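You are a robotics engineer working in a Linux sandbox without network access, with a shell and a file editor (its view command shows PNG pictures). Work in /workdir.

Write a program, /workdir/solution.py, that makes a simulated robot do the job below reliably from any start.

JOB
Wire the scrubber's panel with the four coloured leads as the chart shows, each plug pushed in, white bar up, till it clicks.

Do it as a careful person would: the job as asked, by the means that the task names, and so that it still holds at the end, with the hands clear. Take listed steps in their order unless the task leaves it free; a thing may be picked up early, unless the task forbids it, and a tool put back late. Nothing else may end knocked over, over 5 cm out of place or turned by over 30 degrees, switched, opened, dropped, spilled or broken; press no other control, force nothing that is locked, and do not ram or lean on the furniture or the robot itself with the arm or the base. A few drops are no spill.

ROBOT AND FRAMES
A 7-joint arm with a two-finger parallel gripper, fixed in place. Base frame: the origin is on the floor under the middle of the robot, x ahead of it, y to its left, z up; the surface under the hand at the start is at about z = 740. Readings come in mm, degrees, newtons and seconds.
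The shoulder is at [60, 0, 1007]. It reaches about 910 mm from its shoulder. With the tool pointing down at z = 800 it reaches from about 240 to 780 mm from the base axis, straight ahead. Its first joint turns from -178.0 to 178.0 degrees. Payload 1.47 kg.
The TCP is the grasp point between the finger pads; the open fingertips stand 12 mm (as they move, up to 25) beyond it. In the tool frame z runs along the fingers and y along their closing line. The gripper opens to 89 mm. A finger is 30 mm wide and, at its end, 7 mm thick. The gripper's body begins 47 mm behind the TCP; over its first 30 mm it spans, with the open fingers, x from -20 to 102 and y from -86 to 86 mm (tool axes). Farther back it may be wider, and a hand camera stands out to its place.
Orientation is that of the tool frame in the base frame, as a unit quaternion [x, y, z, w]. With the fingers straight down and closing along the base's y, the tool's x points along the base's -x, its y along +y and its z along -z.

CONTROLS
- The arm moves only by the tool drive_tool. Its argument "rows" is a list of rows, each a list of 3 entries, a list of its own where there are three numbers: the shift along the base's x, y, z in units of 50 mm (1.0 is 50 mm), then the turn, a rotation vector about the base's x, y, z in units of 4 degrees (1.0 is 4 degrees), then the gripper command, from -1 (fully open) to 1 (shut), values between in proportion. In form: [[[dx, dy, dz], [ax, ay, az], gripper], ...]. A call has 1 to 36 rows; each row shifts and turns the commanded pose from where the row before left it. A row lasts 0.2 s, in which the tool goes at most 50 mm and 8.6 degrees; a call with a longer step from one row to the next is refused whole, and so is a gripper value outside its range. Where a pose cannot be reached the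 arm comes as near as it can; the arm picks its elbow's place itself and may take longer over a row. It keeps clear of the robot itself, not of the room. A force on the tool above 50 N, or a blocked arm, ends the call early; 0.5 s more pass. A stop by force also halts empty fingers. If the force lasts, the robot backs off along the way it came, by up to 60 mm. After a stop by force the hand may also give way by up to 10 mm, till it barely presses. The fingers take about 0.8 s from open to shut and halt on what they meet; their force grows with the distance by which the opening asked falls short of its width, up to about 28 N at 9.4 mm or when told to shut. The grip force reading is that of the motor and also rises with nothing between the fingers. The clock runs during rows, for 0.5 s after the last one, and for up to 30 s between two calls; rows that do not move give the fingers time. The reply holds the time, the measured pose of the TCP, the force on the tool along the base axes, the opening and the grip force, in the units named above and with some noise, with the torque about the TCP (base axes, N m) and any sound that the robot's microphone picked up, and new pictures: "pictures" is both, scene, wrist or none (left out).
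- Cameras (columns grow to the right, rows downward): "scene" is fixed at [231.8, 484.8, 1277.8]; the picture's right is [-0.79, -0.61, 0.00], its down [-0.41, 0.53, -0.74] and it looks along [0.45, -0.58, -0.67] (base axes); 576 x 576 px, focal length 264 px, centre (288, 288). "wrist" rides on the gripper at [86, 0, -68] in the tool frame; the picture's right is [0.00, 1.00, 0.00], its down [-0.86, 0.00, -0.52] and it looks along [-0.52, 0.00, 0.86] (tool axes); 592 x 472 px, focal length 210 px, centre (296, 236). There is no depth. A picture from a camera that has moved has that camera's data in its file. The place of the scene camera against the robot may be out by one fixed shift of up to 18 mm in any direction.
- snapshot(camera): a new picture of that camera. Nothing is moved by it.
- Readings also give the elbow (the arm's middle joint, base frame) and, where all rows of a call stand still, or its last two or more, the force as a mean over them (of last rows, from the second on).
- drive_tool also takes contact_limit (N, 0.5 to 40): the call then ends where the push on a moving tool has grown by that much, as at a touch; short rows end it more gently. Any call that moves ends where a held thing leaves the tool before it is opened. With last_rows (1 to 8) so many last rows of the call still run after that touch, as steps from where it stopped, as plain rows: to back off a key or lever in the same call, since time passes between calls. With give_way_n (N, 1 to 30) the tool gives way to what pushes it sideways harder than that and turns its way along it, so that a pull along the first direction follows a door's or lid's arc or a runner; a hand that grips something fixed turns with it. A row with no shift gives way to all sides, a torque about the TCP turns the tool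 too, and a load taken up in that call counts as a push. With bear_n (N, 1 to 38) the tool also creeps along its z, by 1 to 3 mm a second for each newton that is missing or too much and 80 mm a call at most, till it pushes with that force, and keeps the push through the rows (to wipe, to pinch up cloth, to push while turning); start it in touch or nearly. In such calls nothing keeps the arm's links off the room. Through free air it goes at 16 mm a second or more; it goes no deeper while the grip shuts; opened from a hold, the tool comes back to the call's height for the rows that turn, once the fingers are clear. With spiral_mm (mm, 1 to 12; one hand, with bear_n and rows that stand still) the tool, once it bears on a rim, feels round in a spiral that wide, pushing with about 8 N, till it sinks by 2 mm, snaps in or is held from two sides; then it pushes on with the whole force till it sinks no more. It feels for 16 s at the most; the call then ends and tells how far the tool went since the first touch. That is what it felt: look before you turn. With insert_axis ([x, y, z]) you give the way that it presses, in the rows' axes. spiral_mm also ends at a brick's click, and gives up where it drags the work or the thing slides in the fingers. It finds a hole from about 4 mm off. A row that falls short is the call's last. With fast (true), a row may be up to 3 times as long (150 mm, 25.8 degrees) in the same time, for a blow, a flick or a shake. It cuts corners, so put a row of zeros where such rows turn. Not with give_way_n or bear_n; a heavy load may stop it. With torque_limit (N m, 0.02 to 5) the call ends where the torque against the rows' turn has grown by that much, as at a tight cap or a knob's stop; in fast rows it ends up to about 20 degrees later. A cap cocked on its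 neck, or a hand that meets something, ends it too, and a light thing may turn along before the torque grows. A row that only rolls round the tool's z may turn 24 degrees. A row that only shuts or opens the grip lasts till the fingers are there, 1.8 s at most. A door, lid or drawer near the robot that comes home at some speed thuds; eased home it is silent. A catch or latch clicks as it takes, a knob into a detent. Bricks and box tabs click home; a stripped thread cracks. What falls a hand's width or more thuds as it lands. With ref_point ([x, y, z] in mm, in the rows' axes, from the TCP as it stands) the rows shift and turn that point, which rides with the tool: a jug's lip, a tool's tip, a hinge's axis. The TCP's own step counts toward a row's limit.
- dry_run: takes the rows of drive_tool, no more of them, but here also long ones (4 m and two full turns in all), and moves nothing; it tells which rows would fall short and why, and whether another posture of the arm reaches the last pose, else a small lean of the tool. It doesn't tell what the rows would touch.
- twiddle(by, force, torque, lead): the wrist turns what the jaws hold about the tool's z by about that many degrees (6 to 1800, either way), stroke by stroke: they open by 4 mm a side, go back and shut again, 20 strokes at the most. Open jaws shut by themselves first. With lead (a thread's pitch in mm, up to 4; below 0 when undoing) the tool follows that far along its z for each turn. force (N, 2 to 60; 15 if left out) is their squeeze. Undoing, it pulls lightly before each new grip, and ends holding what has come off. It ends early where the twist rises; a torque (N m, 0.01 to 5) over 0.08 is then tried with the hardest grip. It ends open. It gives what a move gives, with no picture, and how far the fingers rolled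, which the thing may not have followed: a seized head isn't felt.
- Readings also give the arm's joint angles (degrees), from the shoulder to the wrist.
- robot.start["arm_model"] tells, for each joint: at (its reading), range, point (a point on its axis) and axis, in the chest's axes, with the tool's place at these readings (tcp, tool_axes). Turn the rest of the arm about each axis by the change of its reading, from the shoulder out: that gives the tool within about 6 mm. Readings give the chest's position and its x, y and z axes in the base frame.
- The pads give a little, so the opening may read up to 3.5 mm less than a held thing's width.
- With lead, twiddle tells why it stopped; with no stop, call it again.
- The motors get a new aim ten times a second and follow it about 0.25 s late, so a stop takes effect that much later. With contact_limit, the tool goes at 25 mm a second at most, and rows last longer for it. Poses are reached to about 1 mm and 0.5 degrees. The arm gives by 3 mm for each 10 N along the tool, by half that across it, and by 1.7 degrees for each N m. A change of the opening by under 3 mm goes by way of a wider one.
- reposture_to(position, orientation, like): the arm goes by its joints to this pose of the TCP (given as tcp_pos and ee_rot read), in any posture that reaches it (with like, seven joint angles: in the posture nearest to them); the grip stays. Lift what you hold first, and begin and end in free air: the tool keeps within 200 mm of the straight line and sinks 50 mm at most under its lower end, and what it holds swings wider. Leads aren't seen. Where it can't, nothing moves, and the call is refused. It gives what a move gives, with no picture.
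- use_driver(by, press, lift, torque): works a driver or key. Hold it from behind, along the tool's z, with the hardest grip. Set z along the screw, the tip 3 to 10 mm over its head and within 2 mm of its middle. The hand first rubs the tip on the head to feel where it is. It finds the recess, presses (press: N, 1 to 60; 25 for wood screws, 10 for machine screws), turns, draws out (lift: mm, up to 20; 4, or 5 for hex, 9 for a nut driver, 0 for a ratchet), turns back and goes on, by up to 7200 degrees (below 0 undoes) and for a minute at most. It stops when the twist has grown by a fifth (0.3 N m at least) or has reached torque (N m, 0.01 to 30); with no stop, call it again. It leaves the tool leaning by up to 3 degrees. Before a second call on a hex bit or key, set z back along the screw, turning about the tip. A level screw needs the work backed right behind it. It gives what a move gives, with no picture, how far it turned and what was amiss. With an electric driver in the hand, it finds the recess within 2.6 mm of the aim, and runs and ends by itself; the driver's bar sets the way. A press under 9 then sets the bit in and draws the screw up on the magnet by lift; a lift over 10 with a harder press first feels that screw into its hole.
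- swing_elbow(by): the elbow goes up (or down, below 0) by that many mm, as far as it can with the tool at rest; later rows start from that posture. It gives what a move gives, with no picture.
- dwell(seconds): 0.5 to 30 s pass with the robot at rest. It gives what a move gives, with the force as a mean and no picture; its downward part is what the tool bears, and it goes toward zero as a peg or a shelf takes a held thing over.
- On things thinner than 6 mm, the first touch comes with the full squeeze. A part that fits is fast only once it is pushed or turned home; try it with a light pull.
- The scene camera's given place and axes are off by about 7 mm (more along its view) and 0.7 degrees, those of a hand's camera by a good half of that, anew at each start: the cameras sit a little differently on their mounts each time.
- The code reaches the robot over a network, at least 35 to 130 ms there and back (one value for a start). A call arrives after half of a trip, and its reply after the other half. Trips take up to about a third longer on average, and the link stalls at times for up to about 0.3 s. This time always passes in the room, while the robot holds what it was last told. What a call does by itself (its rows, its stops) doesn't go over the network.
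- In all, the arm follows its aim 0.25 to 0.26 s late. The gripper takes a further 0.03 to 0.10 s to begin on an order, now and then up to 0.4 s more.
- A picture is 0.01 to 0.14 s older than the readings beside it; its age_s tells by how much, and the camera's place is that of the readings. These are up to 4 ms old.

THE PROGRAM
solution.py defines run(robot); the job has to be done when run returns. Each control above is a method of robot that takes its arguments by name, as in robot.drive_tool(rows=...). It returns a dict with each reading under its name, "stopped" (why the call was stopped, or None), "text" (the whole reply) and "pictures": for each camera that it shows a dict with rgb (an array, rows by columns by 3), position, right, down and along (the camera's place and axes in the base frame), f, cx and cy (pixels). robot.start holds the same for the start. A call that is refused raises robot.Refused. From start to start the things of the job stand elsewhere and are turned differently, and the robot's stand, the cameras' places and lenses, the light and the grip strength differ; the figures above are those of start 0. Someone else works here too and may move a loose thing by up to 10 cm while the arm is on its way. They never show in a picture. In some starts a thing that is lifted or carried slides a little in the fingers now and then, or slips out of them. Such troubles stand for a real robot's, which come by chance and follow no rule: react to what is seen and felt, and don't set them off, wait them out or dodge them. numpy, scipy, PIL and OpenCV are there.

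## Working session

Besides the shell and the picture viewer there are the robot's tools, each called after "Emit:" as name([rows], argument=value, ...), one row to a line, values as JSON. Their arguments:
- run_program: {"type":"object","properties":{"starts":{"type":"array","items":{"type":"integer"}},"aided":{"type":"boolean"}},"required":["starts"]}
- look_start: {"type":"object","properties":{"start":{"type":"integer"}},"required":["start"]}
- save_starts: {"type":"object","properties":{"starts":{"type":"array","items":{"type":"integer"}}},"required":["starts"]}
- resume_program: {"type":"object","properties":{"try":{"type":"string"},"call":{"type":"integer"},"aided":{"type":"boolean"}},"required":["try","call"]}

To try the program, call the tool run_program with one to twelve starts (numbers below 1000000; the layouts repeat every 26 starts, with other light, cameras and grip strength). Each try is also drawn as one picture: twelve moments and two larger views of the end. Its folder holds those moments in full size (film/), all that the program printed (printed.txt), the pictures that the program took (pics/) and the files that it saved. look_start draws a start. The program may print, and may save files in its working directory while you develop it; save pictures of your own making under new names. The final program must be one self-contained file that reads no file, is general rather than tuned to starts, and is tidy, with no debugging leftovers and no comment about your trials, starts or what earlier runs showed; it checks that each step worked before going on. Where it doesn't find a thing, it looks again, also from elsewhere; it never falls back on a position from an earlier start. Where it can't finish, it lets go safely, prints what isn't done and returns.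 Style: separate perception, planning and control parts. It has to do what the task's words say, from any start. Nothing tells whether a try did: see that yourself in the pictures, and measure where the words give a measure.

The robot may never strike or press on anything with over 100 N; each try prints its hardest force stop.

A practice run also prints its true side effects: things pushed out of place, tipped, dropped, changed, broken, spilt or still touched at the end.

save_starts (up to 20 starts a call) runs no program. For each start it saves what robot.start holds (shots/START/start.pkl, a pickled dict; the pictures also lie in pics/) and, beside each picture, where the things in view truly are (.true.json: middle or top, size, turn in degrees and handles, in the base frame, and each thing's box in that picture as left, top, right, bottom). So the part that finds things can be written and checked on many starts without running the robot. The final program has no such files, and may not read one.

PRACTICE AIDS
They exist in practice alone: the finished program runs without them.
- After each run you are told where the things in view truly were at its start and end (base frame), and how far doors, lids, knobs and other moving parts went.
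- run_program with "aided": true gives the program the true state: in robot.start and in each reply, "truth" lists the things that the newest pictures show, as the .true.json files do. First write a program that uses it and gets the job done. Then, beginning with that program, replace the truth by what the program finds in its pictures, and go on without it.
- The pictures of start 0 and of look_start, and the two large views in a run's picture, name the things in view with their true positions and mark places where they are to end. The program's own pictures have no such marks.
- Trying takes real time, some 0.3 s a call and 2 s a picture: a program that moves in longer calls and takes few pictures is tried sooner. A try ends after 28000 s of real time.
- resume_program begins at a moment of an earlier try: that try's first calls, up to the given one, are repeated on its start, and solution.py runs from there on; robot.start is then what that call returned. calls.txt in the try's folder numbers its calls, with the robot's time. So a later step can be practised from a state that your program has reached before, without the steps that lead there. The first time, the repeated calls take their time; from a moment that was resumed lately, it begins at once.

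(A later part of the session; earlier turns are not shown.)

```bash
cd /workdir && cat src/d_planning.py
```

```text
# ======================================================================================
# Planning
# ======================================================================================

CARRY_Z = 70.0          # a carried plug passes over those that are already in
HAUL_Z = 165.0          # a cable held this high lifts a plug that hung over the table's edge clear
SAFE_Z = 150.0          # at this height the hand passes over the whole panel
LEAD_SPAN = 340.0       # how far apart a lead's plugs may be without a pull on its cable
DETOUR = 10.0           # the cost of handling a plug once more before it can be put in


class Reach:
    """What the arm can reach.

    The last joint's stop lies just where the camera faces the robot, so the wrist is always
    wound to one side (+1 or -1) of it, and gets only a little past the stop by swinging the elbow.
    """

    UPPER_ARM, FOREARM, FOREARM_KINK, WRIST_OFFSET, WRIST_TO_TCP = 297.7, 351.2, 12.75, 76.0, 247.0

    def __init__(self, panel, side):
        self.panel, self.side = panel, side
        self.shoulder = transform(inverse(panel), SHOULDER)

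    def slack(self, hand, side):
        """Positive if the arm reaches this pose with room to spare; in about degrees."""
        turns = -side * np.radians(np.arange(8.0, 150, 6))
        outward = np.outer(np.cos(turns), hand[:3, 0]) + np.outer(np.sin(turns), hand[:3, 1])
        arm = hand[:3, 3] + self.WRIST_TO_TCP * hand[:3, 2] - self.WRIST_OFFSET * outward - self.shoulder
        length = np.linalg.norm(arm, axis=1)
        cosine = (self.FOREARM ** 2 + length ** 2 - self.UPPER_ARM ** 2) / (2 * self.FOREARM * length)
        swing = np.degrees(np.arccos(np.clip(cosine, -1, 1))) + self.FOREARM_KINK
        across = (np.cross(outward, hand[:3, 2]) * arm).sum(axis=1)
        needed = np.abs(np.degrees(np.arctan2(across, (outward * arm).sum(axis=1))))
        return np.minimum.reduce([0.82 * swing - needed, (638 - length) / 2, (length - 200) / 2]).max()

    def choose_side(self, hands):
        """The side that serves all these poses best, and its cost (infinite if neither does)."""
        costs = {}
        for side in (self.side, -self.side):
            slack = min(self.slack(hand, side) for hand in hands)
            costs[side] = np.inf if slack <= 0 else 0.4 * max(0, 6 - slack) + 0.5 * (side != self.side)
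        side = min(costs, key=costs.get)
        return side, costs[side]

    def bearing(self, place):
        """The direction from the shoulder to this place."""
        offset = place - self.shoulder
        return np.degrees(np.arctan2(offset[1], offset[0]))

    def overhead(self, hand, side):
        """This pose at the safe height, and drawn toward the shoulder if that is too far out."""
        lifted = shifted(hand, [0, 0, max(0, SAFE_Z - hand[2, 3])])
        inward = -direction(self.bearing(hand[:3, 3]))
        choices = [shifted(lifted, back * inward) for back in range(0, 61, 15)]
        return next((choice for choice in choices if self.slack(choice, side) > 2), lifted)

    def viewpoint(self, camera, yaw, pitch):
        """A pose of the hand that brings the camera as nearly as can be to this place and turn."""
        bearing = self.bearing(camera)
        toward = np.sign(wrap(bearing + 30 * self.side - yaw))
        changes = itertools.product(range(0, 121, 6), range(0, 31, 6), range(-80, 241, 40))
        for turn, lean, nearer in sorted(changes, key=lambda c: c[0] + 2 * c[1] + abs(c[2])):
            hand = pose(camera - nearer * direction(bearing), yaw + toward * turn, pitch + lean) @ pose(-CAMERA_IN_HAND)
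            if self.slack(hand, self.side) > 3:
                return hand
        return None


# ---- What is in the way --------------------------------------------------------------

@functools.lru_cache(maxsize=None)
def hand_underside(gap):
    """Points all over the undersides of the hand's parts, and points between the fingertips."""
    body = [((-22, 22), (-gap / 2 - 54, gap / 2 + 54), (42,)), ((-104, -20), (-28, 28), (46,)),
            ((-60, 60), (-60, 60), (85,)), ((-100, 100), (-100, 100), (190,))]
    points = []
    for (x0, x1), (y0, y1), (z, *_) in finger_boxes(gap) + body:
        step = 2.5 if z < -10 else 6.0 if z < 50 else 20.0
        xs, ys = (np.linspace(a, b, int((b - a) / step) + 2) for a, b in ((x0, x1), (y0, y1)))
        points.append(plane_grid(xs, ys, z).reshape(-1, 3))
    between = plane_grid(np.linspace(-15, 15, 13), np.linspace(-gap / 2, gap / 2, 13), -FINGER_LENGTH)
    return np.concatenate(points), between.reshape(-1, 3)


def backed_off(hand):
    """The pose from which the fingers slide down over what they are to hold."""
    return shifted(hand, 22 * np.cross(direction(heading(hand)), hand[:3, 1]))


def plug_outline(plug, margin=0.0):
    """Corner points around a plug, from its tip to its tail."""
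    wide, high = PLUG_HALF_WIDTH + margin, PLUG_HALF_HEIGHT
    return transform(plug, np.concatenate([
        corners((PLUG_BACK - margin, PLUG_TIP + margin), (-wide, wide), (-high, high)),
        corners((PLUG_TAIL - margin,), (-3 - margin, 3 + margin), (0,))]))


@functools.lru_cache(maxsize=None)
def panel_heights():
    panel = HeightMap()
    panel.add(corners((1, 200), (-344, 344), (7,)))
    panel.add(corners((LABEL_X - 3, 200), (-333, 333), (92,)))
    panel.add(corners((48, 200), (-333, 333), (140,)))
    panel.add(corners((170, 200), (-720, 720), (400,)))
    for y in SOCKET_Y:
        panel.add(corners((-1, LABEL_X), (y - 17, y + 17), (SOCKET_Z + 15,)))
    return panel.heights


def brink(spot):
    """The cost of leaving something at this pose for its being near the table's front edge."""
    return (max(0, TABLE_FRONT + 100 - spot[0, 3]) / 20) ** 3


@dataclass
class Table:
    """All that one look along the panel has shown."""
    leads: dict         # colour: HeightMap
    loose: list         # plugs on the table
    seated: dict        # socket: the plug in it

    def anchored(self, colour):
        """Whether both ends of this lead are in their sockets."""
        return sum(plug.colour == colour for plug in self.seated.values()) == 2


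class Surroundings:
    """What is in the hand's way when it handles one plug: solid things, and cables that give."""

    def __init__(self, table, plug):
        self.table, self.plug = table, plug
        self.solid = HeightMap(panel_heights().copy())
        for other in table.loose + list(table.seated.values()):
            if other is not plug:
                self.solid.add(plug_outline(other.pose, 0.5))
        self.own_cable = trace_cable(table.leads[plug.colour], plug)
        own = table.leads[plug.colour].heights.copy()
        own[self.solid.outline(plug_outline(plug.pose, 6))] = 0
        for piece in [plug.pose @ pose([PLUG_TAIL - 6, 0, 0])] + self.own_cable:
            own[self.solid.outline(transform(piece, corners((-7, 7), (-7, 7), (0,))))] = 0
        others = [lead.heights for colour, lead in table.leads.items() if colour != plug.colour]
        self.cables = HeightMap(np.maximum.reduce(others + [own]))
        self.loops = HeightMap(sum((lead.heights for colour, lead in table.leads.items() if table.anchored(colour)),
                                   HeightMap().heights))

    def collides(self, hand, gap):
        """Whether the hand meets something solid at this pose or on its way straight down to it."""
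        points = transform(hand, hand_underside(gap)[0])
        return bool((self.solid.at(points) > points[:, 2]).any())

    def snag(self, hand, gap):
        """The cost of the cables that the hand would press down or catch between its fingers."""
        if self.collides(hand, gap) or self.collides(backed_off(hand), gap):
            return np.inf
        pressed, caught = (np.maximum(self.cables.at(points) - points[:, 2] - 1, 0)
                           for points in (transform(hand, part) for part in hand_underside(gap)))
        return 0.3 * (np.minimum(pressed / 4, 1) + pressed / 20).sum() + 0.9 * np.minimum(caught / 4, 1).sum()

    def hooks(self, hands):
        """Whether the fingers, going through these poses, catch a lead that is in at both ends."""
        tips = np.concatenate([transform(hand, hand_underside(22.0)[1]) for hand in hands])
        return (self.loops.at(tips) > np.maximum(tips[:, 2] - 2, 0)).sum() > 4

    def cover(self):
        """The cost of the cables that would be lifted with the plug."""
        top = plane_grid(np.arange(PLUG_TAIL - 6, PLUG_TIP, 2.5), np.arange(-7.5, 8, 2.5), 0).reshape(-1, 3)
        on_body = top[:, 0] > PLUG_BACK
        any_cable, loop = (cables.at(transform(self.plug.pose, top)) > self.plug.place[2] + np.where(on_body, 7, 3)
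                           for cables in (self.cables, self.loops))
        return (any_cable * np.where(on_body, 1.2, 0.4) + 0.8 * loop).sum()

    def burden(self):
        """The cost of the other plugs that lie on this one's cable and would be scooped up by it."""
        lead, cost = self.table.leads[self.plug.colour], 0.0
        for other in self.table.loose:
            if other.colour != self.plug.colour and other.propped:
                heights = lead.heights[lead.outline(plug_outline(other.pose, 9))]
                if ((heights > 0) & (heights < other.place[2] + 4)).sum() > 5:
                    cost += DETOUR * np.clip(2 - distance(other.pose, self.plug.pose) / 130, 0.2, 1.2)
        return cost

    def clutter(self, spot):
        """The cost of having a plug lie at this pose."""
        points = transform(spot, plane_grid(np.arange(-30.0, 31, 4), np.arange(-28.0, 29, 4), 0).reshape(-1, 3))
        return 0.3 * (self.solid.at(points) > 0).sum() + 0.012 * self.cables.at(points).sum() + brink(spot)


# ---- Grasps --------------------------------------------------------------------------

@dataclass
class Grasp:
    plug: Plug
    hand: np.ndarray
    gap: float          # the opening with which the fingers come down
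    cost: float
    part: str           # where the fingers go: "body", "boot" or "cable"
    proper: bool = False    # whether the plug can be pushed home with this grasp

    def held(self):
        """The plug's pose in the hand once the fingers have squared its body."""
        held = inverse(self.hand) @ self.plug.pose
        forward = held[:3, 0] * [1, 0, 1] / np.hypot(held[0, 0], held[2, 0])
        side = np.abs(held[1, 1:3]).argmax()
        across = np.array([0.0, np.sign(held[1, 1 + side]), 0.0])
        axes = [across, np.cross(forward, across)] if side == 0 else [np.cross(across, forward), across]
        held[:3, :3], held[1, 3] = np.stack([forward] + axes, axis=1), 0
        return held

    def carrying(self, start, goal):
        """Poses of the hand that take the plug from under the sockets, up, along the panel, and down."""
        beneath = max(0, plug_outline(start)[:, 0].max() + 7) if abs(start[1, 3]) < SOCKET_Y[0] + 45 else 0
        freed = shifted(start, [-beneath, 0, 3])
        lifted, over = (shifted(end, [0, 0, max(CARRY_Z - end[2, 3], 15)]) for end in (freed, goal))
        away = [shifted(end, [min(0, -60 - end[0, 3]), 0, 0]) for end in (lifted, over)]
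        return [plug @ inverse(self.held) for plug in (freed, lifted, *away, over, goal)]


def hand_astride(place, yaw, gap, front, below, floor, lean=0.0, roll=0.0):
    """The hand astride a line through this place.

    Its fingers reach front past the place and below under it, but stay floor above the table.
    """
    axes = pose(yaw=yaw, roll=roll)[:3, :3]
    hand = pose(place, yaw, 0, roll) @ pose(pitch=lean)
    wide = gap / 2 + FINGER_THICKNESS
    tips = corners((-FINGER_HALF_WIDTH, FINGER_HALF_WIDTH), (-wide, wide), (-FINGER_LENGTH,))
    local = transform(pose(pitch=lean), tips)
    hand = shifted(hand, axes @ [front - local[:, 0].max(), 0, -below - local[:, 2].min()])
    return shifted(hand, axes[:, 2] * max(0, floor - transform(hand, tips)[:, 2].min()) / axes[2, 2])


def body_grasps(around, rolls=(0,)):
    """The ways to take a plug by its body that hit nothing solid, the best first."""
    plug = around.plug
    if plug.vague:
        return []
    pitch = plug.pitch if abs(plug.pitch) > 6 else 0.0
    rooms = ((14, 0), (9, 1), (5, 4))
    fronts = ((9.5, 0), (5, 1.5), (0, 4), (-6, 8), (18, 3), (28, 8))
    postures = ((0, 0), (0, 8), (0, 14), (0, 20), (180, 0))
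    found = []
    for (room, room_cost), (front, front_cost), (back, lean), roll, tip in itertools.product(
            rooms, fronts, postures, {plug.tilt + roll for roll in rolls} | {plug.tilt / 2}, (1.5, 6.0)):
        askew = abs(roll - plug.tilt)
        if (lean > 10 or askew) and (tip > 2 or front < 5):
            continue
        gap = room + (22.0 if plug.half_height == PLUG_HALF_HEIGHT else 16.0)
        sense = -1 if back else 1
        hand = hand_astride(plug.place, heading(plug.pose) + back, gap, front, plug.half_height + 1 - tip, tip,
                            lean + sense * pitch, sense * roll)
        shallow = transform(inverse(hand), plug.place)[2] < -FINGER_LENGTH - 2
        cost = room_cost + front_cost + 0.4 * (tip - 1.5) + 0.1 * lean + 0.3 * askew + 6 * shallow + around.snag(hand, gap)
        proper = plug.upright and not back and 0 <= front < 10 and askew < 5
        found.append(Grasp(plug, hand, gap, cost, "body", proper))
    return sorted((grasp for grasp in found if grasp.cost < np.inf), key=lambda grasp: grasp.cost)


def cable_grasps(around):
    """The ways to take a plug's cable that hit nothing solid, the best first."""
    found = []
    for index, piece in list(enumerate(around.own_cable))[2::2]:
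        for gap, back, roll in itertools.product((22.0, 14.0), (0, 180), (0, -10, 10)):
            hand = hand_astride(piece[:3, 3], heading(piece) + back, gap, FINGER_HALF_WIDTH, 8, 0.3, 0, roll)
            cost = 2 + 0.25 * index + 0.3 * (22 - gap) + 0.5 * abs(roll) + 2 * bool(back) + around.snag(hand, gap)
            found.append(Grasp(around.plug, hand, gap, cost, "cable"))
    return sorted((grasp for grasp in found if grasp.cost < np.inf), key=lambda grasp: grasp.cost)


# ---- Steps ---------------------------------------------------------------------------

@dataclass
class Errand:
    """A loose plug, the socket that it is meant for, and the pose of its lead's other plug."""
    plug: Plug
    socket: int
    partner: np.ndarray
    anchored: bool = False      # whether that other plug is in its socket


@dataclass
class Step:
    """Take hold and follow a path; then push the plug into a socket, or just let go."""
    kind: str
    grasp: Grasp
    path: list
    side: int
    cost: float
    socket: int = None
    further: tuple = ()     # poses after the path that the arm has to reach in order to push


def cheapest(steps):
    return min((step for step in steps if step and step.cost < np.inf), key=lambda step: step.cost, default=None)


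def before_socket(socket):
    return shifted(socket_pose(socket), [-21, 0, 0.6])


def sprung_back(spot, anchor):
    """How a plug laid at this pose comes to lie, as the cable from its seated partner turns it."""
    chord = (spot - anchor)[:2, 3]
    bow = np.clip(103 - 0.22 * np.linalg.norm(chord), 0, 90)
    return pose(spot[:3, 3], np.degrees(np.arctan2(chord[1], chord[0])) - np.sign(chord[1]) * bow)


class Planner:
    """Chooses the next step from what lies on the table."""

    def __init__(self, reach, table, wiring, tried):
        """tried holds the earlier steps that did not bring a plug home; their like is avoided."""
        self.reach, self.table, self.wiring, self.tried = reach, table, wiring, tried

    def step(self, kind, grasp, path, cost, socket=None, further=()):
        """Makes a step, and adds the costs of its grasp and of reaching it all."""
        side, strain = self.reach.choose_side([grasp.hand, shifted(grasp.hand, [0, 0, 70]), *path[-2:], *further])
        for old in self.tried:
            if (old.kind, old.grasp.part) == (kind, grasp.part) and distance(old.grasp.plug.pose, grasp.plug.pose) < 25:
                same_grasp = np.abs(old.grasp.hand - grasp.hand)[:3].dot([30, 30, 30, 1]).max() < 4
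                cost += 2 + 3 * same_grasp + 2 * (distance(old.path[-1], path[-1]) < 40)
        return Step(kind, grasp, path, side, cost + grasp.cost + strain, socket, tuple(further))

    def insertion(self, around, grasps, socket):
        """The best of these grasps with which the arm also reaches the socket."""
        best = None
        for grasp in grasps:
            if grasp.proper and (best is None or grasp.cost < best.cost):
                entered, beyond = (shifted(socket_pose(socket), [x, 0, 0]) @ inverse(grasp.held) for x in (-3, 8))
                if not around.collides(entered, 22.0):
                    path = grasp.carrying(grasp.plug.pose, before_socket(socket))
                    best = cheapest([best, self.step("insert", grasp, path, 0, socket, [beyond])])
        return best

    def pressing(self, socket):
        """Pushing a plug that sticks in its socket home, with the fingertips astride its boot."""
        if sum(old.kind == "press" and old.socket == socket for old in self.tried) > 3:
            return None
        plug, gap, steps = self.table.seated[socket], 13.0, []
        around, home = Surroundings(self.table, plug), socket_pose(socket)
        for lean in (4, 10, 16, 22):
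            pressed = hand_astride(home[:3, 3], 0, gap, PLUG_BACK, 1, 0, lean)
            hand = shifted(pressed, [min(plug.place[0] - home[0, 3], -3) - 6, 0, 0])
            grasp = Grasp(plug, hand, gap, 0.1 * lean + around.snag(hand, gap), "boot")
            steps.append(self.step("press", grasp, [pressed], 0, socket, [shifted(pressed, [8, 0, 0])]))
        return cheapest(steps)

    def putting_down(self, grasp, start):
        """The path that lays a plug, which is held at this pose before a socket, on a free place near by."""
        around, paths = Surroundings(self.table, grasp.plug), []
        for x, y in itertools.product(range(-160, -59, 20), range(-100, 101, 20)):
            spot = pose([x, start[1, 3] + y, PLUG_HALF_HEIGHT + 1.5])
            path = grasp.carrying(start, spot)
            strain = max(0, 3 - self.reach.slack(path[-1], self.reach.side))
            paths.append((around.clutter(spot) + 0.015 * distance(spot, start) + strain, path))
        return min(paths, key=lambda path: path[0])[1]

    def prospect(self, errand, around, spot):
        """The cost of having the plug lie at this pose, from where it has to be put in later.

        A cable from a seated plug that is left in a hairpin would spring out over the table's edge.
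        """
        hairpin = 0.0
        if errand.anchored:
            hairpin = max(0, 150 - abs(spot[1, 3] - errand.partner[1, 3])) * max(0, -80 - spot[0, 3]) / 400
            spot = sprung_back(spot, errand.partner)
        plug = Plug(errand.plug.colour, spot, 1.0)
        hands = {lean: hand_astride(plug.place, heading(spot), 36, 9.5, 7.5, 1.5, lean) for lean in (0, 14, 20)}
        grasps = [Grasp(plug, hand, 36, 0.1 * lean, "body", True) for lean, hand in hands.items()]
        onward = self.insertion(around, grasps, errand.socket)
        far = distance(spot, socket_pose(errand.socket))
        taut = max(0, distance(spot, errand.partner) - LEAD_SPAN)
        return around.clutter(spot) + (onward.cost if onward else DETOUR) + 0.01 * far + 0.1 * taut + hairpin

    def laying(self, errand, around, grasps):
        """Carrying the plug to a free place.

        One that does not lie bar up is let go half turned over; its cable does the rest.
        """
        plug = errand.plug
        face = 90 * round(plug.roll / 90)
        releases = [(3.5 - turn / 10, pose([0, 0, 12], roll=face - turn * np.sign(face))) for turn in (35, 10)]
        releases = releases if face else [(0, pose([0, 0, 1.5]))]
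        spots = [pose([x, SOCKET_Y[errand.socket] + y, PLUG_HALF_HEIGHT], yaw) for x, y, yaw in
                 itertools.product(range(-220, -69, 30), range(-150, 151, 30), range(-45, 46, 15))]
        side_of_partner = np.sign(plug.place[1] - errand.partner[1, 3])
        spots = [spot for spot in spots if (spot[1, 3] - errand.partner[1, 3]) * side_of_partner > 50]
        spots.sort(key=lambda spot: around.clutter(spot) + 0.01 * distance(spot, plug.pose) + 0.02 * abs(heading(spot)))
        spots = sorted(((self.prospect(errand, around, spot), spot) for spot in spots[:80]), key=lambda s: s[0])
        best = None
        for grasp in grasps if spots else ():
            if best and grasp.cost + spots[0][0] >= best.cost:
                break
            if self.reach.choose_side([grasp.hand])[1] < np.inf:
                for (cost, spot), (extra, release) in itertools.product(spots[:30], releases):
                    path = grasp.carrying(plug.pose, spot @ release)
                    best = cheapest([best, self.step("lay", grasp, path, cost + extra)])
        return best

    def dragging(self, errand, around, grasps):
        """Drawing the plug backward over the table, by its body or its cable, from under other things."""
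        plug = errand.plug
        grasps = [grasp for grasp in grasps if self.reach.choose_side([grasp.hand])[1] < np.inf]
        grasps = sorted(grasps, key=lambda grasp: grasp.cost)[:8]
        yaw = heading(around.own_cable[0] if plug.vague and around.own_cable else plug.pose)
        steps = []
        for turn, length in itertools.product(range(-90, 91, 30), (45, 75, 105)) if grasps else ():
            way = -direction(yaw + turn)
            spot = pose([*(plug.place + length * way)[:2], PLUG_HALF_HEIGHT], yaw)
            outlook = self.prospect(errand, around, spot) + 0.02 * abs(turn) + 0.01 * length
            for grasp in grasps:
                sweep = [shifted(grasp.hand, back * way + [0, 0, 5]) for back in range(0, length + 1, 15)]
                hanging = max(0, transform(grasp.hand, hand_underside(grasp.gap)[0])[:, 2].min() - 8)
                cost = 0.15 * sum(around.snag(hand, 22.0 if grasp.part == "body" else 5.0) for hand in sweep[1:])
                cost += outlook + 2 * DETOUR * around.hooks(sweep[1:]) + 0.5 * brink(sweep[-1])
                path = [sweep[0], sweep[-1], shifted(sweep[-1], [0, 0, -4 - hanging])]
                steps.append(self.step("drag", grasp, path, cost))
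        return cheapest(steps)

    def hauling(self, anchor, socket):
        """Fetching a plug that hangs over the table's edge, by the cable from its seated partner.

        The plug is lifted and lands before its socket; the hand draws back as it lays the cable down.
        """
        course = trace_cable(self.table.leads[anchor.colour], anchor, 300)
        course = [piece for piece in course if TABLE_FRONT + 5 < piece[0, 3] < TABLE_FRONT + 30]
        if not course:
            return None
        end = Plug(anchor.colour, course[-1] @ pose([PLUG_TAIL, 0, 0], 180), 1.0)
        raised = shifted(end.pose, 0.3 * (anchor.place - end.place) * [1, 1, 0] + [0, 0, HAUL_Z - end.place[2]])
        toward, steps = np.sign(SOCKET_Y[socket] - anchor.place[1]), []
        for grasp, turn in itertools.product(cable_grasps(Surroundings(self.table, end))[:12], (100, 80, 60)):
            swing = ((-200, 105, HAUL_Z, turn / 2), (-100, 185, HAUL_Z, turn), (-215, 130, 14, turn), (-215, 130, 4, turn))
            path = [raised] + [pose([x, anchor.place[1] + toward * y, z], 180 - toward * yaw) for x, y, z, yaw in swing]
            steps.append(self.step("haul", grasp, [piece @ inverse(grasp.held) for piece in path], 0.1 * (100 - turn)))
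        return cheapest(steps)

    def remedy(self, errand, around):
        """A step that makes it easier to put this plug in."""
        grasps = body_grasps(around, rolls=(0, -8, 8, -15, 15))
        drag = self.dragging(errand, around, grasps + cable_grasps(around))
        lay = self.laying(errand, around, grasps)
        if drag:
            drag.cost += 2.0 if errand.plug.upright else DETOUR
        if lay:
            lay.cost += around.cover() + around.burden()
        return cheapest([drag, lay])

    def errands(self):
        """Gives each loose plug its socket, left to left, so that no lead gets a loop."""
        errands = []
        for colour in COLOURS:
            sockets = [socket for socket, wanted in enumerate(self.wiring) if wanted == colour]
            empty = [socket for socket in sockets if socket not in self.table.seated]
            loose = [plug for plug in self.table.loose if plug.colour == colour]
            loose.sort(key=lambda plug: -transform(plug.pose, [-70, 0, 0])[1])
            if len(loose) == len(empty) == 2:
                errands += [Errand(loose[0], empty[0], loose[1].pose), Errand(loose[1], empty[1], loose[0].pose)]
            elif loose and empty:
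                socket = min(empty, key=lambda socket: abs(SOCKET_Y[socket] - loose[0].place[1]))
                errands.append(Errand(loose[0], socket, socket_pose(sum(sockets) - socket), len(empty) == 1))
        return errands

    def next_step(self):
        """The most promising step for the plugs that are not in, or None."""
        errands = self.errands()
        lost = set(range(len(SOCKET_Y))) - set(self.table.seated) - {errand.socket for errand in errands}
        options, best = [], cheapest(self.hauling(anchor, socket) for socket in lost
                                     for anchor in self.table.seated.values() if anchor.colour == self.wiring[socket])
        for errand, regret in zip(errands, regrets(errands)):
            around = Surroundings(self.table, errand.plug)
            step = self.insertion(around, body_grasps(around), errand.socket)
            log("      option", errand.plug.colour, errand.socket, "regret %.1f cover %.1f burden %.1f" % (regret, around.cover(), around.burden()), step and round(float(step.cost), 1))
            if step:
                step.cost += regret + around.cover() + around.burden()
            options.append((regret, errand, around))
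            best = cheapest([best, step])
        for regret, errand, around in sorted(options, key=lambda option: option[0]):
            if best is None or best.cost > DETOUR + regret + 3:
                step = self.remedy(errand, around)
                log("      remedy", errand.plug.colour, errand.socket, step and (step.kind, step.grasp.part, round(float(step.cost), 1)))
                if step:
                    step.cost = DETOUR + regret + 0.6 * step.cost
                best = cheapest([best, step])
        return best


# ---- The order of the plugs ----------------------------------------------------------

def cable_course(one, other):
    """Points of a curve along which a cable will roughly lie, with its plugs at these poses."""
    t = np.linspace(0, 1, 40)[:, None]
    for bulge in range(300, 0, -15):
        a, b, c, d = (transform(plug, [PLUG_TAIL - back, 0, 0])[:2]
                      for plug, back in ((one, 0), (one, bulge), (other, bulge), (other, 0)))
        points = (1 - t) ** 3 * a + 3 * (1 - t) ** 2 * t * b + 3 * (1 - t) * t ** 2 * c + t ** 3 * d
        if np.linalg.norm(np.diff(points, axis=0), axis=1).sum() < CABLE_LENGTH - 10:
            break
    return points


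def regrets(errands):
    """For each errand: how much more trouble is to be expected in all if it is done first.

    Trouble comes where a plug is carried past its partner (a loop), where it drags its partner
    along, and where a cable comes to lie across a plug that has yet to be taken.
    """
    everything = frozenset(range(len(errands)))
    leads = {frozenset(i for i in everything if errands[i].plug.colour == colour) for colour in COLOURS}

    @functools.lru_cache(maxsize=None)
    def covering(moved):
        first, *second = (errands[i] for i in moved)
        course = cable_course(socket_pose(first.socket), socket_pose(second[0].socket) if second else first.partner)
        gaps = [np.linalg.norm(course - errand.plug.place[:2], axis=1).min() for errand in errands]
        return DETOUR * (1.8 if second or first.anchored else 1.0) * np.exp(-(np.array(gaps) / 30) ** 2)

    def trouble(index, done):
        errand, cost = errands[index], 0.0
        for lead in leads:
            if lead & done and index not in lead:
                cost += covering(lead & done)[index]
            elif index in lead and len(lead - done) == 2:
                start, goal = (y - errand.partner[1, 3] for y in (errand.plug.place[1], SOCKET_Y[errand.socket]))
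                cost += 3 * DETOUR * np.clip((20 - goal * np.sign(start)) / 50, 0, 1)
                cost += 0.03 * max(0, distance(socket_pose(errand.socket), errand.partner) - LEAD_SPAN)
        return cost

    @functools.lru_cache(maxsize=None)
    def still_to_come(done):
        return min((trouble(i, done) + still_to_come(done | {i}) for i in everything - done), default=0.0)

    nothing = frozenset()
    return [trouble(i, nothing) + still_to_come(frozenset([i])) - still_to_come(nothing) for i in range(len(errands))]
```

```bash
cd /workdir && cat src/c_plugs.py
```

```text
# ---- Plugs ---------------------------------------------------------------------------

def plug_parts():
    """The convex parts of a plug, each as its corner points."""
    back, front, wide, high, bevel = PLUG_BACK, PLUG_FRONT, PLUG_HALF_WIDTH, PLUG_HALF_HEIGHT, 1.2
    full = [(back, front), (-wide, wide), (-high, high)]
    inset = [(low + bevel, top - bevel) for low, top in full]
    body = [corners(*(full[k] if k == axis else inset[k] for k in range(3))) for axis in range(3)]

    def rings(*sections):
        angles = np.arange(8) * np.pi / 4
        return np.array([(x, r * np.cos(a), r * np.sin(a)) for x, r in sections for a in angles])

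    parts = {
        "body": np.concatenate(body),
        "nose": corners((front, PLUG_TIP), (-8.4, 8.4), (-5.4, 5.4)),
        "rib": corners((front, PLUG_TIP), (-2.5, 2.5), (5.0, 7.8)),
        "bar": corners((0.5, front), (-2.5, 2.5), (high + 0.2,)),
        "boot": rings((back, 4.8), (PLUG_TAIL, 3.4)),
        "cable": rings((PLUG_TAIL, 2.3), (PLUG_TAIL - 10, 2.3)),
    }
    for axis, side in itertools.product(range(3), (0, 1)):
        parts[axis, side] = corners(*((full[k][side],) if k == axis else full[k] for k in range(3)))
    return parts


PLUG_PARTS = plug_parts()


class Patch:
    """The piece of a picture around one plug, to be compared with drawings of a plug."""

    # What the layers of a drawing are expected to hold of the lead's colour and of grey:
    # background, the body's three faces in sight, bar, black parts, cable.
    EXPECTED = np.array([[0, 0.85], [0.8, 0], [0.8, 0], [0.8, 0], [0, 1.3], [0, 0.3], [0.85, 0]])
    FIRMNESS = np.array([0.3, 0.02, 0.02, 0.02, 0.2, 1.0, 0.05])

    def __init__(self, view, colour, middle, on_table=True, in_hand=False):
        """Only on the table is the background plain; elsewhere little but the colour counts."""
        self.view, self.weights = view, np.array([1.0, 0.6 if on_table else 0.05])
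        radius = 36.0 if on_table else 30.0
        ball = middle + radius * corners(*[(-0.62, 0.62)] * 3)
        outline = view.project(np.concatenate([ball, middle + radius * np.r_[np.eye(3), -np.eye(3)]]))
        inside = np.zeros(view.grey.shape, np.uint8)
        cv2.fillConvexPoly(inside, cv2.convexHull(np.clip(outline, -999, 1999).astype(np.int32)), 1)
        stride = max(1, int(np.sqrt(inside.sum() / 1500)))
        foreign = sum(mask for name, mask in view.leads.items() if name != colour).astype(np.uint8)
        usable = (inside > 0) & (cv2.dilate(foreign, np.ones((5, 5), np.uint8)) == 0)
        rows, columns = np.nonzero((usable if in_hand else usable & view.free)[::stride, ::stride])
        self.pixels = np.stack([columns, rows], axis=1) * float(stride)
        smooth = cv2.GaussianBlur(view.tint, (0, 0), 0.5 * stride)[::stride, ::stride]
        basis = np.stack([COLOURS[colour], np.ones(3)])
        self.content = smooth[rows, columns] @ np.linalg.pinv(basis)
        self.blur = 0.55 * np.hypot(0.8, 0.5 * stride)
        self.area = max(len(rows), 1)
        self.firmness = self.FIRMNESS * self.area * (0.04 if on_table else 0.002)

    def _cover(self, outline):
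        hull = cv2.convexHull(outline.astype(np.float32))[:, 0].astype(float)
        if len(hull) < 3:
            return np.zeros(len(self.pixels))
        normal = (np.roll(hull, -1, axis=0) - hull)[:, ::-1] * [1, -1]
        normal /= np.linalg.norm(normal, axis=1, keepdims=True)
        outside = (normal @ self.pixels.T - (hull * normal).sum(axis=1)[:, None]).max(axis=0)
        return 0.5 - 0.5 * np.tanh(outside / (2 * self.blur))

    def draw(self, plug):
        """How much of each pixel each layer covers, with the plug at this pose."""
        camera = inverse(plug) @ self.view.camera
        eye = camera[:3, 3]

        def cover(part):
            return self._cover(self.view.project(PLUG_PARTS[part], camera))

        layers = np.zeros((len(self.EXPECTED), len(self.pixels)))
        layers[0] = 1

        def paint(layer, share):
            layers[:] *= 1 - share
            layers[layer] += share

        def paint_end(front):
            if front:
                paint(5, np.maximum(cover("nose"), cover("rib")))
            else:
                paint(6, cover("cable"))
                paint(5, cover("boot"))

        in_front = {True: eye[0] > PLUG_FRONT, False: eye[0] < PLUG_BACK}
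        for front in (True, False):
            if not in_front[front]:
                paint_end(front)
        shown = [in_front[True] or in_front[False], abs(eye[1]) > PLUG_HALF_WIDTH,
                 abs(eye[2]) > PLUG_HALF_HEIGHT]
        faces = np.array([(cover((axis, int(eye[axis] > 0))) + 1e-4) * shown[axis] for axis in range(3)])
        body = cover("body")
        layers *= 1 - body
        layers[1:4] += body * faces / (faces.sum(axis=0) + 1e-9)
        if eye[2] > PLUG_HALF_HEIGHT:
            paint(4, cover("bar"))
        for front in (True, False):
            if in_front[front]:
                paint_end(front)
        return layers

    def misfit(self, plug):
        """The difference between the picture and the best shading of a plug at this pose."""
        layers = self.draw(plug)
        system = layers @ layers.T + np.diag(self.firmness)
        change = np.linalg.solve(system, layers @ (self.content - layers.T @ self.EXPECTED))
        errors = np.concatenate([layers.T @ (self.EXPECTED + change) - self.content,
                                 np.sqrt(self.firmness)[:, None] * change]) * self.weights
        return (errors / np.sqrt(1 + np.abs(errors) / 0.3)).ravel()

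    def blank_cost(self):
        """What is left unexplained if there is no plug at all."""
        errors = (self.content - [0, np.median(self.content[:, 1])]) * self.weights
        return (errors ** 2 / (1 + np.abs(errors) / 0.3)).sum()


def refine_plug(patches, start, freedom, rounds=8, pivot=0.0):
    """Adjusts a plug's pose to the patches. Returns the pose and what is left unexplained.

    freedom tells how far each of the six ways to move (in the plug's frame) may plausibly go;
    it turns about the point that lies pivot ahead of its middle.
    """
    free = np.flatnonzero(freedom)
    stiffness = 0.35 / np.asarray(freedom, float)[free]
    probe = np.array([0.2, 0.2, 0.2, 0.8, 0.8, 0.8])[free]
    ahead, back = start @ pose([pivot, 0, 0]), pose([-pivot, 0, 0])

    def place(x):
        step = np.zeros(6)
        step[free] = x
        return ahead @ nudge(step) @ back

    def misfit(x):
        return np.concatenate([patch.misfit(place(x)) for patch in patches] + [stiffness * x])

    x = np.zeros(len(free))
    errors = misfit(x)
    for _ in range(rounds):
        slopes = np.stack([(misfit(x + step) - errors) / step.sum() for step in np.diag(probe)], axis=1)
        step = -np.linalg.lstsq(slopes, errors, rcond=None)[0]
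        trials = [(x + gain * step, misfit(x + gain * step)) for gain in (1.0, 2.0)]
        better = min(trials, key=lambda trial: trial[1] @ trial[1])
        if better[1] @ better[1] > 0.9995 * (errors @ errors):
            break
        x, errors = better
    return place(x), float(errors @ errors)


@dataclass(eq=False)
class Plug:
    colour: str
    pose: np.ndarray
    match: float        # the share of the picture's contrast there that a plug explains

    @property
    def place(self):
        return self.pose[:3, 3]

    @property
    def vague(self):
        """Whether little more than its place is known."""
        return self.match < (0.66 if self.upright else 0.75)

    @property
    def roll(self):
        return np.degrees(np.arctan2(self.pose[2, 1], self.pose[2, 2]))

    @property
    def pitch(self):
        return np.degrees(np.arcsin(self.pose[2, 0]))

    @property
    def upright(self):
        return abs(self.roll) < 45 and abs(self.pitch) < 30

    @property
    def tilt(self):
        """The roll away from the nearest of its faces; zero if too small to be told."""
        tilt = (self.roll + 45) % 90 - 45
        return tilt if abs(tilt) > 6 else 0.0

    @property
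    def half_height(self):
        return PLUG_HALF_WIDTH if 45 < abs(self.roll) < 135 else PLUG_HALF_HEIGHT

    @property
    def propped(self):
        """Whether something lies under it."""
        return self.place[2] > self.half_height + 2 or self.tilt != 0 or abs(self.pitch) > 6


def patches_of(views, colour, middle, on_table=True, others=()):
    """The patches of those views that show this spot, the best first, with other plugs left out."""
    near = middle + corners((-14, 14), (-14, 14), (0,))
    views = [view for view in views if view.sees(view.project(near)[None]).all()]
    views.sort(key=lambda view: np.linalg.norm(view.camera[:3, 3] - middle))
    patches = [Patch(view.without(bulk_of(others)), colour, middle, on_table) for view in views[:3]]
    return [patch for patch in patches if patch.area > 100]


def bulk_of(plugs):
    """Convex solids that hide plugs at these poses."""
    return [transform(plug, 1.15 * PLUG_PARTS[part]) for plug in plugs for part in ("body", "nose", "boot")]


def freedom_for(patches):
    """One view cannot tell a plug's height."""
    return [15, 15, 15, 40, 40, 40] if len(patches) > 1 else [15, 15, 1, 5, 5, 40]


def fit_plug(patches, colour, start):
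    """The plug that explains the patches best; it lies flat unless they clearly say otherwise."""
    fit, cost = refine_plug(patches, start, freedom_for(patches))
    if fit[2, 2] > 0.95 and fit[2, 3] < 2 * PLUG_HALF_HEIGHT:
        flat, flat_cost = refine_plug(patches, pose([*fit[:2, 3], PLUG_HALF_HEIGHT], heading(fit)), [15, 15, 0.6, 0, 0, 40])
        if flat_cost < (1.1 if len(patches) > 1 else 1.3) * cost:
            fit, cost = flat, flat_cost
    return Plug(colour, fit, 1 - cost / sum(patch.blank_cost() for patch in patches))


def measure_plug(views, colour, middle, known=(), others=()):
    """Fits a plug, lying any way up, to what the views show around this spot.

    A plug that the last look showed there is tried first, as it may not have moved.
    """
    patches = patches_of(views, colour, middle, others=others)
    if len(patches) < (2 if middle[2] > PLUG_HALF_WIDTH + 2 else 1):
        return None
    for plug in known:
        if plug.colour == colour and plug.match > 0.8 and np.linalg.norm(plug.place - middle) < 12:
            again = fit_plug(patches, colour, plug.pose)
            if again.match > max(0.8, plug.match - 0.04) and np.allclose(again.pose[:3, :3], plug.pose[:3, :3], atol=0.1):
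                return again
    guesses = []
    for roll in (0, 90, -90, 180) + (45, -45) * int(middle[2] > PLUG_HALF_WIDTH + 2):
        height = PLUG_HALF_WIDTH if abs(roll) == 90 else PLUG_HALF_HEIGHT
        poses = [pose([*middle[:2], max(height, middle[2])], yaw, 0, roll) for yaw in range(0, 360, 20)]
        start = min(poses, key=lambda guess: (patches[0].misfit(guess) ** 2).sum())
        guesses += [start] if roll else [start, start @ pose(yaw=180)]
    rough = [refine_plug(patches[:2], guess, freedom_for(patches), rounds=3) for guess in guesses]
    rough.sort(key=lambda fit: fit[1])
    close = [fit[0] for fit in rough[:3] if fit[1] < 1.3 * rough[0][1]]
    return max((fit_plug(patches, colour, guess) for guess in close), key=lambda plug: plug.match)


def coloured_blobs(views, colour, height):
    """Places at this height over the table where this colour is as thick as a plug, the plainest first.

    Each comes with the step from it to either end of its blob.
    """
    grid = plane_grid(HeightMap.XS, HeightMap.YS, height)
    disc = cv2.getStructuringElement(cv2.MORPH_ELLIPSE, (11, 11)).astype(np.float32)
    total, weight = np.zeros(grid.shape[:2]), np.zeros(grid.shape[:2])
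    for view in views:
        pixels, eye = view.project(grid), view.camera[:3, 3]
        behind = eye + (grid - eye) * eye[2] / (eye[2] - height)
        nearness = (200 / np.linalg.norm(grid - eye, axis=2)) ** 6
        nearness *= cv2.filter2D(view.read(view.free, pixels), -1, disc / disc.sum()) > 0.7
        nearness *= (behind[..., 0] > TABLE_FRONT) & (np.abs(behind[..., 1]) < TABLE_HALF_WIDTH)
        total += nearness * cv2.filter2D(view.read(view.leads[colour] & view.free, pixels), -1, disc / disc.sum())
        weight += nearness
    thickness = cv2.GaussianBlur(total / (weight + 1e-4), (0, 0), 2.0) * HeightMap.open_table()
    thick, blobs = grid[thickness > 0.36], []
    while thickness.max() > 0.36 and len(blobs) < 5:
        row, column = np.unravel_index(thickness.argmax(), thickness.shape)
        blobs.append((grid[row, column], thick[np.linalg.norm(thick - grid[row, column], axis=1) < 55]))
        cv2.circle(thickness, (int(column), int(row)), 10, 0, -1)
    return blobs


def measure_pair(views, colour, blob):
    """Fits two plugs that lie side by side to a blob, each with the other one left out."""
    middle = blob.mean(axis=0)
    _, spread, axes = np.linalg.svd(blob - middle, full_matrices=False)
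    step = axes[0] * max(10.0, 0.9 * spread[0] / np.sqrt(len(blob)))
    places, plugs = [middle + step, middle - step], [None, Plug(colour, pose(middle - step), 0.0)]
    for index in (0, 1, 0):
        plugs[index] = measure_plug(views, colour, places[index], others=[plugs[1 - index].pose])
        if plugs[index] is None:
            return []
        places[index] = plugs[index].place
    return plugs if distance(plugs[0].pose, plugs[1].pose) > 14 else []


def find_plugs(views, colour, count, seated, known=()):
    """Up to count loose plugs of this colour: on the table, or else hanging on cables above it."""
    views = [view.without(bulk_of(socket_pose(socket) for socket in seated)) for view in views]
    found = []
    for height in (PLUG_HALF_HEIGHT, 24.0, 42.0):
        for index, (spot, blob) in enumerate(coloured_blobs(views, colour, height)):
            sure = [plug for plug in found if plug.match > 0.74]
            if len(sure) >= count:
                return sure[:count]
            if any(np.linalg.norm((plug.place - spot)[:2]) < 12 + 0.7 * abs(plug.place[2] - height) for plug in sure):
                continue
            plugs = [measure_plug(views, colour, spot, known, [plug.pose for plug in sure])]
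            if count > 1 and not sure and not index and plugs[0] and plugs[0].match < 0.74:
                plugs += measure_pair(views, colour, blob)
            for plug in plugs:
                if plug and plug.match > 0.4 and plug.place[2] > 4:
                    rivals = [other for other in found if distance(plug.pose, other.pose) < 14 + 10 * other.vague]
                    if all(plug.match > other.match for other in rivals):
                        found = sorted([other for other in found if other not in rivals] + [plug], key=lambda p: -p.match)
    found = found[:count]
    if len(found) == 2 and distance(found[0].pose, found[1].pose) < 60:
        for index, plug in enumerate(found):
            patches = patches_of(views, colour, plug.place, others=[found[1 - index].pose])
            found[index] = fit_plug(patches, colour, plug.pose) if patches else plug
    return found


def find_seated(views, wiring):
    """For each socket that is well in sight: the plug of its colour that sticks in it, or None."""
    found = {}
    for socket, colour in enumerate(wiring):
        home = socket_pose(socket)
        near = [view for view in views if distance(view.camera, home) < 330]
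        patches = patches_of(near, colour, home[:3, 3] - [4, 0, 0], on_table=False)[:2]
        if not patches:
            continue
        found[socket] = None
        if (patches[0].content[:, 0] > 0.25).mean() > 0.05:
            fits = [refine_plug(patches, shifted(home, [x, 0, 0]), [10, 0.5, 0.2, 0, 2, 0], pivot=18) for x in (0, -8)]
            fit, cost = min(fits, key=lambda fit: fit[1])
            plug = Plug(colour, fit, 1 - cost / sum(patch.blank_cost() for patch in patches))
            offset = plug.place - home[:3, 3]
            log("      socket", socket, offset.round(1), round(plug.pitch, 1), "match", round(plug.match, 2), len(patches))
            if plug.match > 0.6 and -13 < offset[0] < 4 and np.abs(offset[1:]).max() < 4:
                found[socket] = plug
    return found


def measure_held(view, colour, hand, expected):
    """The pose, in the hand's frame, of the plug between the fingers; None if there is none.

    One picture tells the plug's bearing well, but its distance and pitch only roughly. So the
    distance stays as expected, and so does the pitch unless it has clearly changed.
    """
    patch = Patch(view, colour, transform(hand, expected[:3, 3]), on_table=False, in_hand=True)
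    if (patch.content[:, 0] > 0.25).mean() < 0.04:
        return None
    starts = [hand @ expected @ pose([x, 0, z]) for x, z in ((0, 0), (4, 3), (-4, -4))]
    fits = [refine_plug([patch], start, [15, 1, 15, 0, 40, 0]) for start in starts]
    seen = inverse(hand) @ min(fits, key=lambda fit: fit[1])[0]
    eye = transform(inverse(hand), view.camera[:3, 3])
    sight = (seen[:3, 3] - eye) / np.linalg.norm(seen[:3, 3] - eye)
    turn = np.degrees(Rotation.from_matrix(seen[:3, :3] @ expected[:3, :3].T).magnitude())
    log("   in hand: off", (seen[:3, 3] - expected[:3, 3]).round(1), "pitch", round(Plug("", seen, 0).pitch - Plug("", expected, 0).pitch, 1))
    held = (seen if turn > 8 else expected).copy()
    held[:3, 3] = eye + sight * ((expected[:3, 3] - eye) @ sight)
    return held


def held_by_touch(held, hand, error):
    """Slides a held plug's pose along the camera's line of sight, so that its x changes by error."""
    sight = held[:3, 3] - CAMERA_IN_HAND
    return shifted(held, sight * np.clip(error, -6, 6) / (hand[0, :3] @ sight))


# ---- What lies on the table ----------------------------------------------------------

class HeightMap:
    """Heights above the table around the panel's front, in cells of 2 mm."""

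    XS, YS = np.arange(-400.0, 200, 2), np.arange(-620.0, 620, 2)

    def __init__(self, heights=None):
        self.heights = np.zeros((len(self.XS), len(self.YS)), np.float32) if heights is None else heights

    @classmethod
    def open_table(cls):
        """Marks the cells before and beside the panel."""
        return cls.XS[:, None] < np.where(np.abs(cls.YS) < 345, 10, 110)

    def cells(self, points):
        return (np.asarray(points)[..., :2] - [self.XS[0], self.YS[0]]) / 2

    def at(self, points):
        cells = np.round(self.cells(points)).astype(int)
        return self.heights[np.clip(cells[..., 0], 0, len(self.XS) - 1),
                            np.clip(cells[..., 1], 0, len(self.YS) - 1)]

    def outline(self, points):
        mask = np.zeros(self.heights.shape, np.uint8)
        hull = cv2.convexHull(np.round(self.cells(points)[:, ::-1] * 16).astype(np.int32))
        return cv2.fillConvexPoly(mask, hull, 1, shift=4) > 0

    def add(self, points):
        """Adds a convex solid, given by its corners, with all that is under it."""
        inside = self.outline(points)
        self.heights[inside] = np.maximum(self.heights[inside], points[:, 2].max())


def colour_codes(view):
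    """For each pixel: 0 if the hand hides it, 1 if it shows no lead, else 2 + the lead's index."""
    codes = view.free.astype(np.uint8)
    for grow in (3, 1):
        for index, mask in enumerate(view.leads.values()):
            codes[(cv2.dilate(mask.astype(np.uint8), np.ones((grow, grow), np.uint8)) > 0) & view.free] = 2 + index
    return codes


def map_leads(views):
    """Where each lead lies and how high: a place is taken where all views agree on its colour."""
    levels = np.arange(-9.0, 58, 3)
    xs = HeightMap.XS[HeightMap.XS < 110]
    votes = np.zeros((1 + len(COLOURS), len(levels), len(xs), len(HeightMap.YS)), np.uint8)
    for view in views:
        codes = colour_codes(view)
        near = np.flatnonzero(np.abs(HeightMap.YS - view.camera[1, 3]) < 1.3 * view.camera[2, 3])
        for index, level in enumerate(levels):
            pixels = np.clip(view.project(plane_grid(xs, HeightMap.YS[near], level)), -9, 9999)
            seen = cv2.remap(codes, pixels.astype(np.float32), None, cv2.INTER_NEAREST)
            for code, count in enumerate(votes[:, index], start=1):
                count[:, near[0]:near[-1] + 1] += seen == code
    possible = (votes[0] == 0) & HeightMap.open_table()[:len(xs)]
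    maps = {}
    for name, count in zip(COLOURS, votes[1:]):
        taken = possible & (count > 1)
        pieces, _ = ndimage.label(taken, np.ones((3, 3, 3)))
        for label, box in enumerate(ndimage.find_objects(pieces), start=1):
            afloat = levels[box[0].start] > 6
            if afloat and max(side.stop - side.start for side in box[1:]) < 12:
                taken[box] &= pieces[box] != label
        middle = np.tensordot(levels.astype(np.float32), taken, 1) / np.maximum(taken.sum(axis=0), 1)
        glimpsed = (possible & (count == 1))[np.searchsorted(levels, 3)]
        maps[name] = HeightMap()
        maps[name].heights[:len(xs)] = np.where(taken.any(axis=0) & (middle > -4), np.maximum(middle + 2, 4), 4 * glimpsed)
    return maps


def trace_cable(lead, plug, length=140.0, step=6.0):
    """Poses along the cable from this plug's tail on, each with its x axis toward the plug."""
    if plug.vague:
        guesses = (Plug(plug.colour, pose(plug.place, yaw), 1.0) for yaw in range(0, 360, 20))
        return max((trace_cable(lead, guess, length, step) for guess in guesses),
                   key=lambda course: distance(course[:12][-1], plug.pose) if course else 0)
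    support = HeightMap(cv2.GaussianBlur((lead.heights > 0).astype(np.float32), (0, 0), 1.2))
    point, yaw = transform(plug.pose, [PLUG_TAIL, 0, 0]), heading(plug.pose)
    turns = np.arange(-30.0, 31, 5)
    course, unseen = [], []
    while len(course) * step < length and len(unseen) < 4:
        scores = sum(support.at(point - ahead * step * direction(yaw + turns)) for ahead in (1, 1.5, 2)) / 3
        yaw += turns[(scores - 0.003 * np.abs(turns)).argmax()]
        point = point - step * direction(yaw)
        unseen.append(pose([*point[:2], max(lead.at(point), 4) - 2], yaw))
        if support.at(point) > 0.3:
            course, unseen = course + unseen, []
    return course
```

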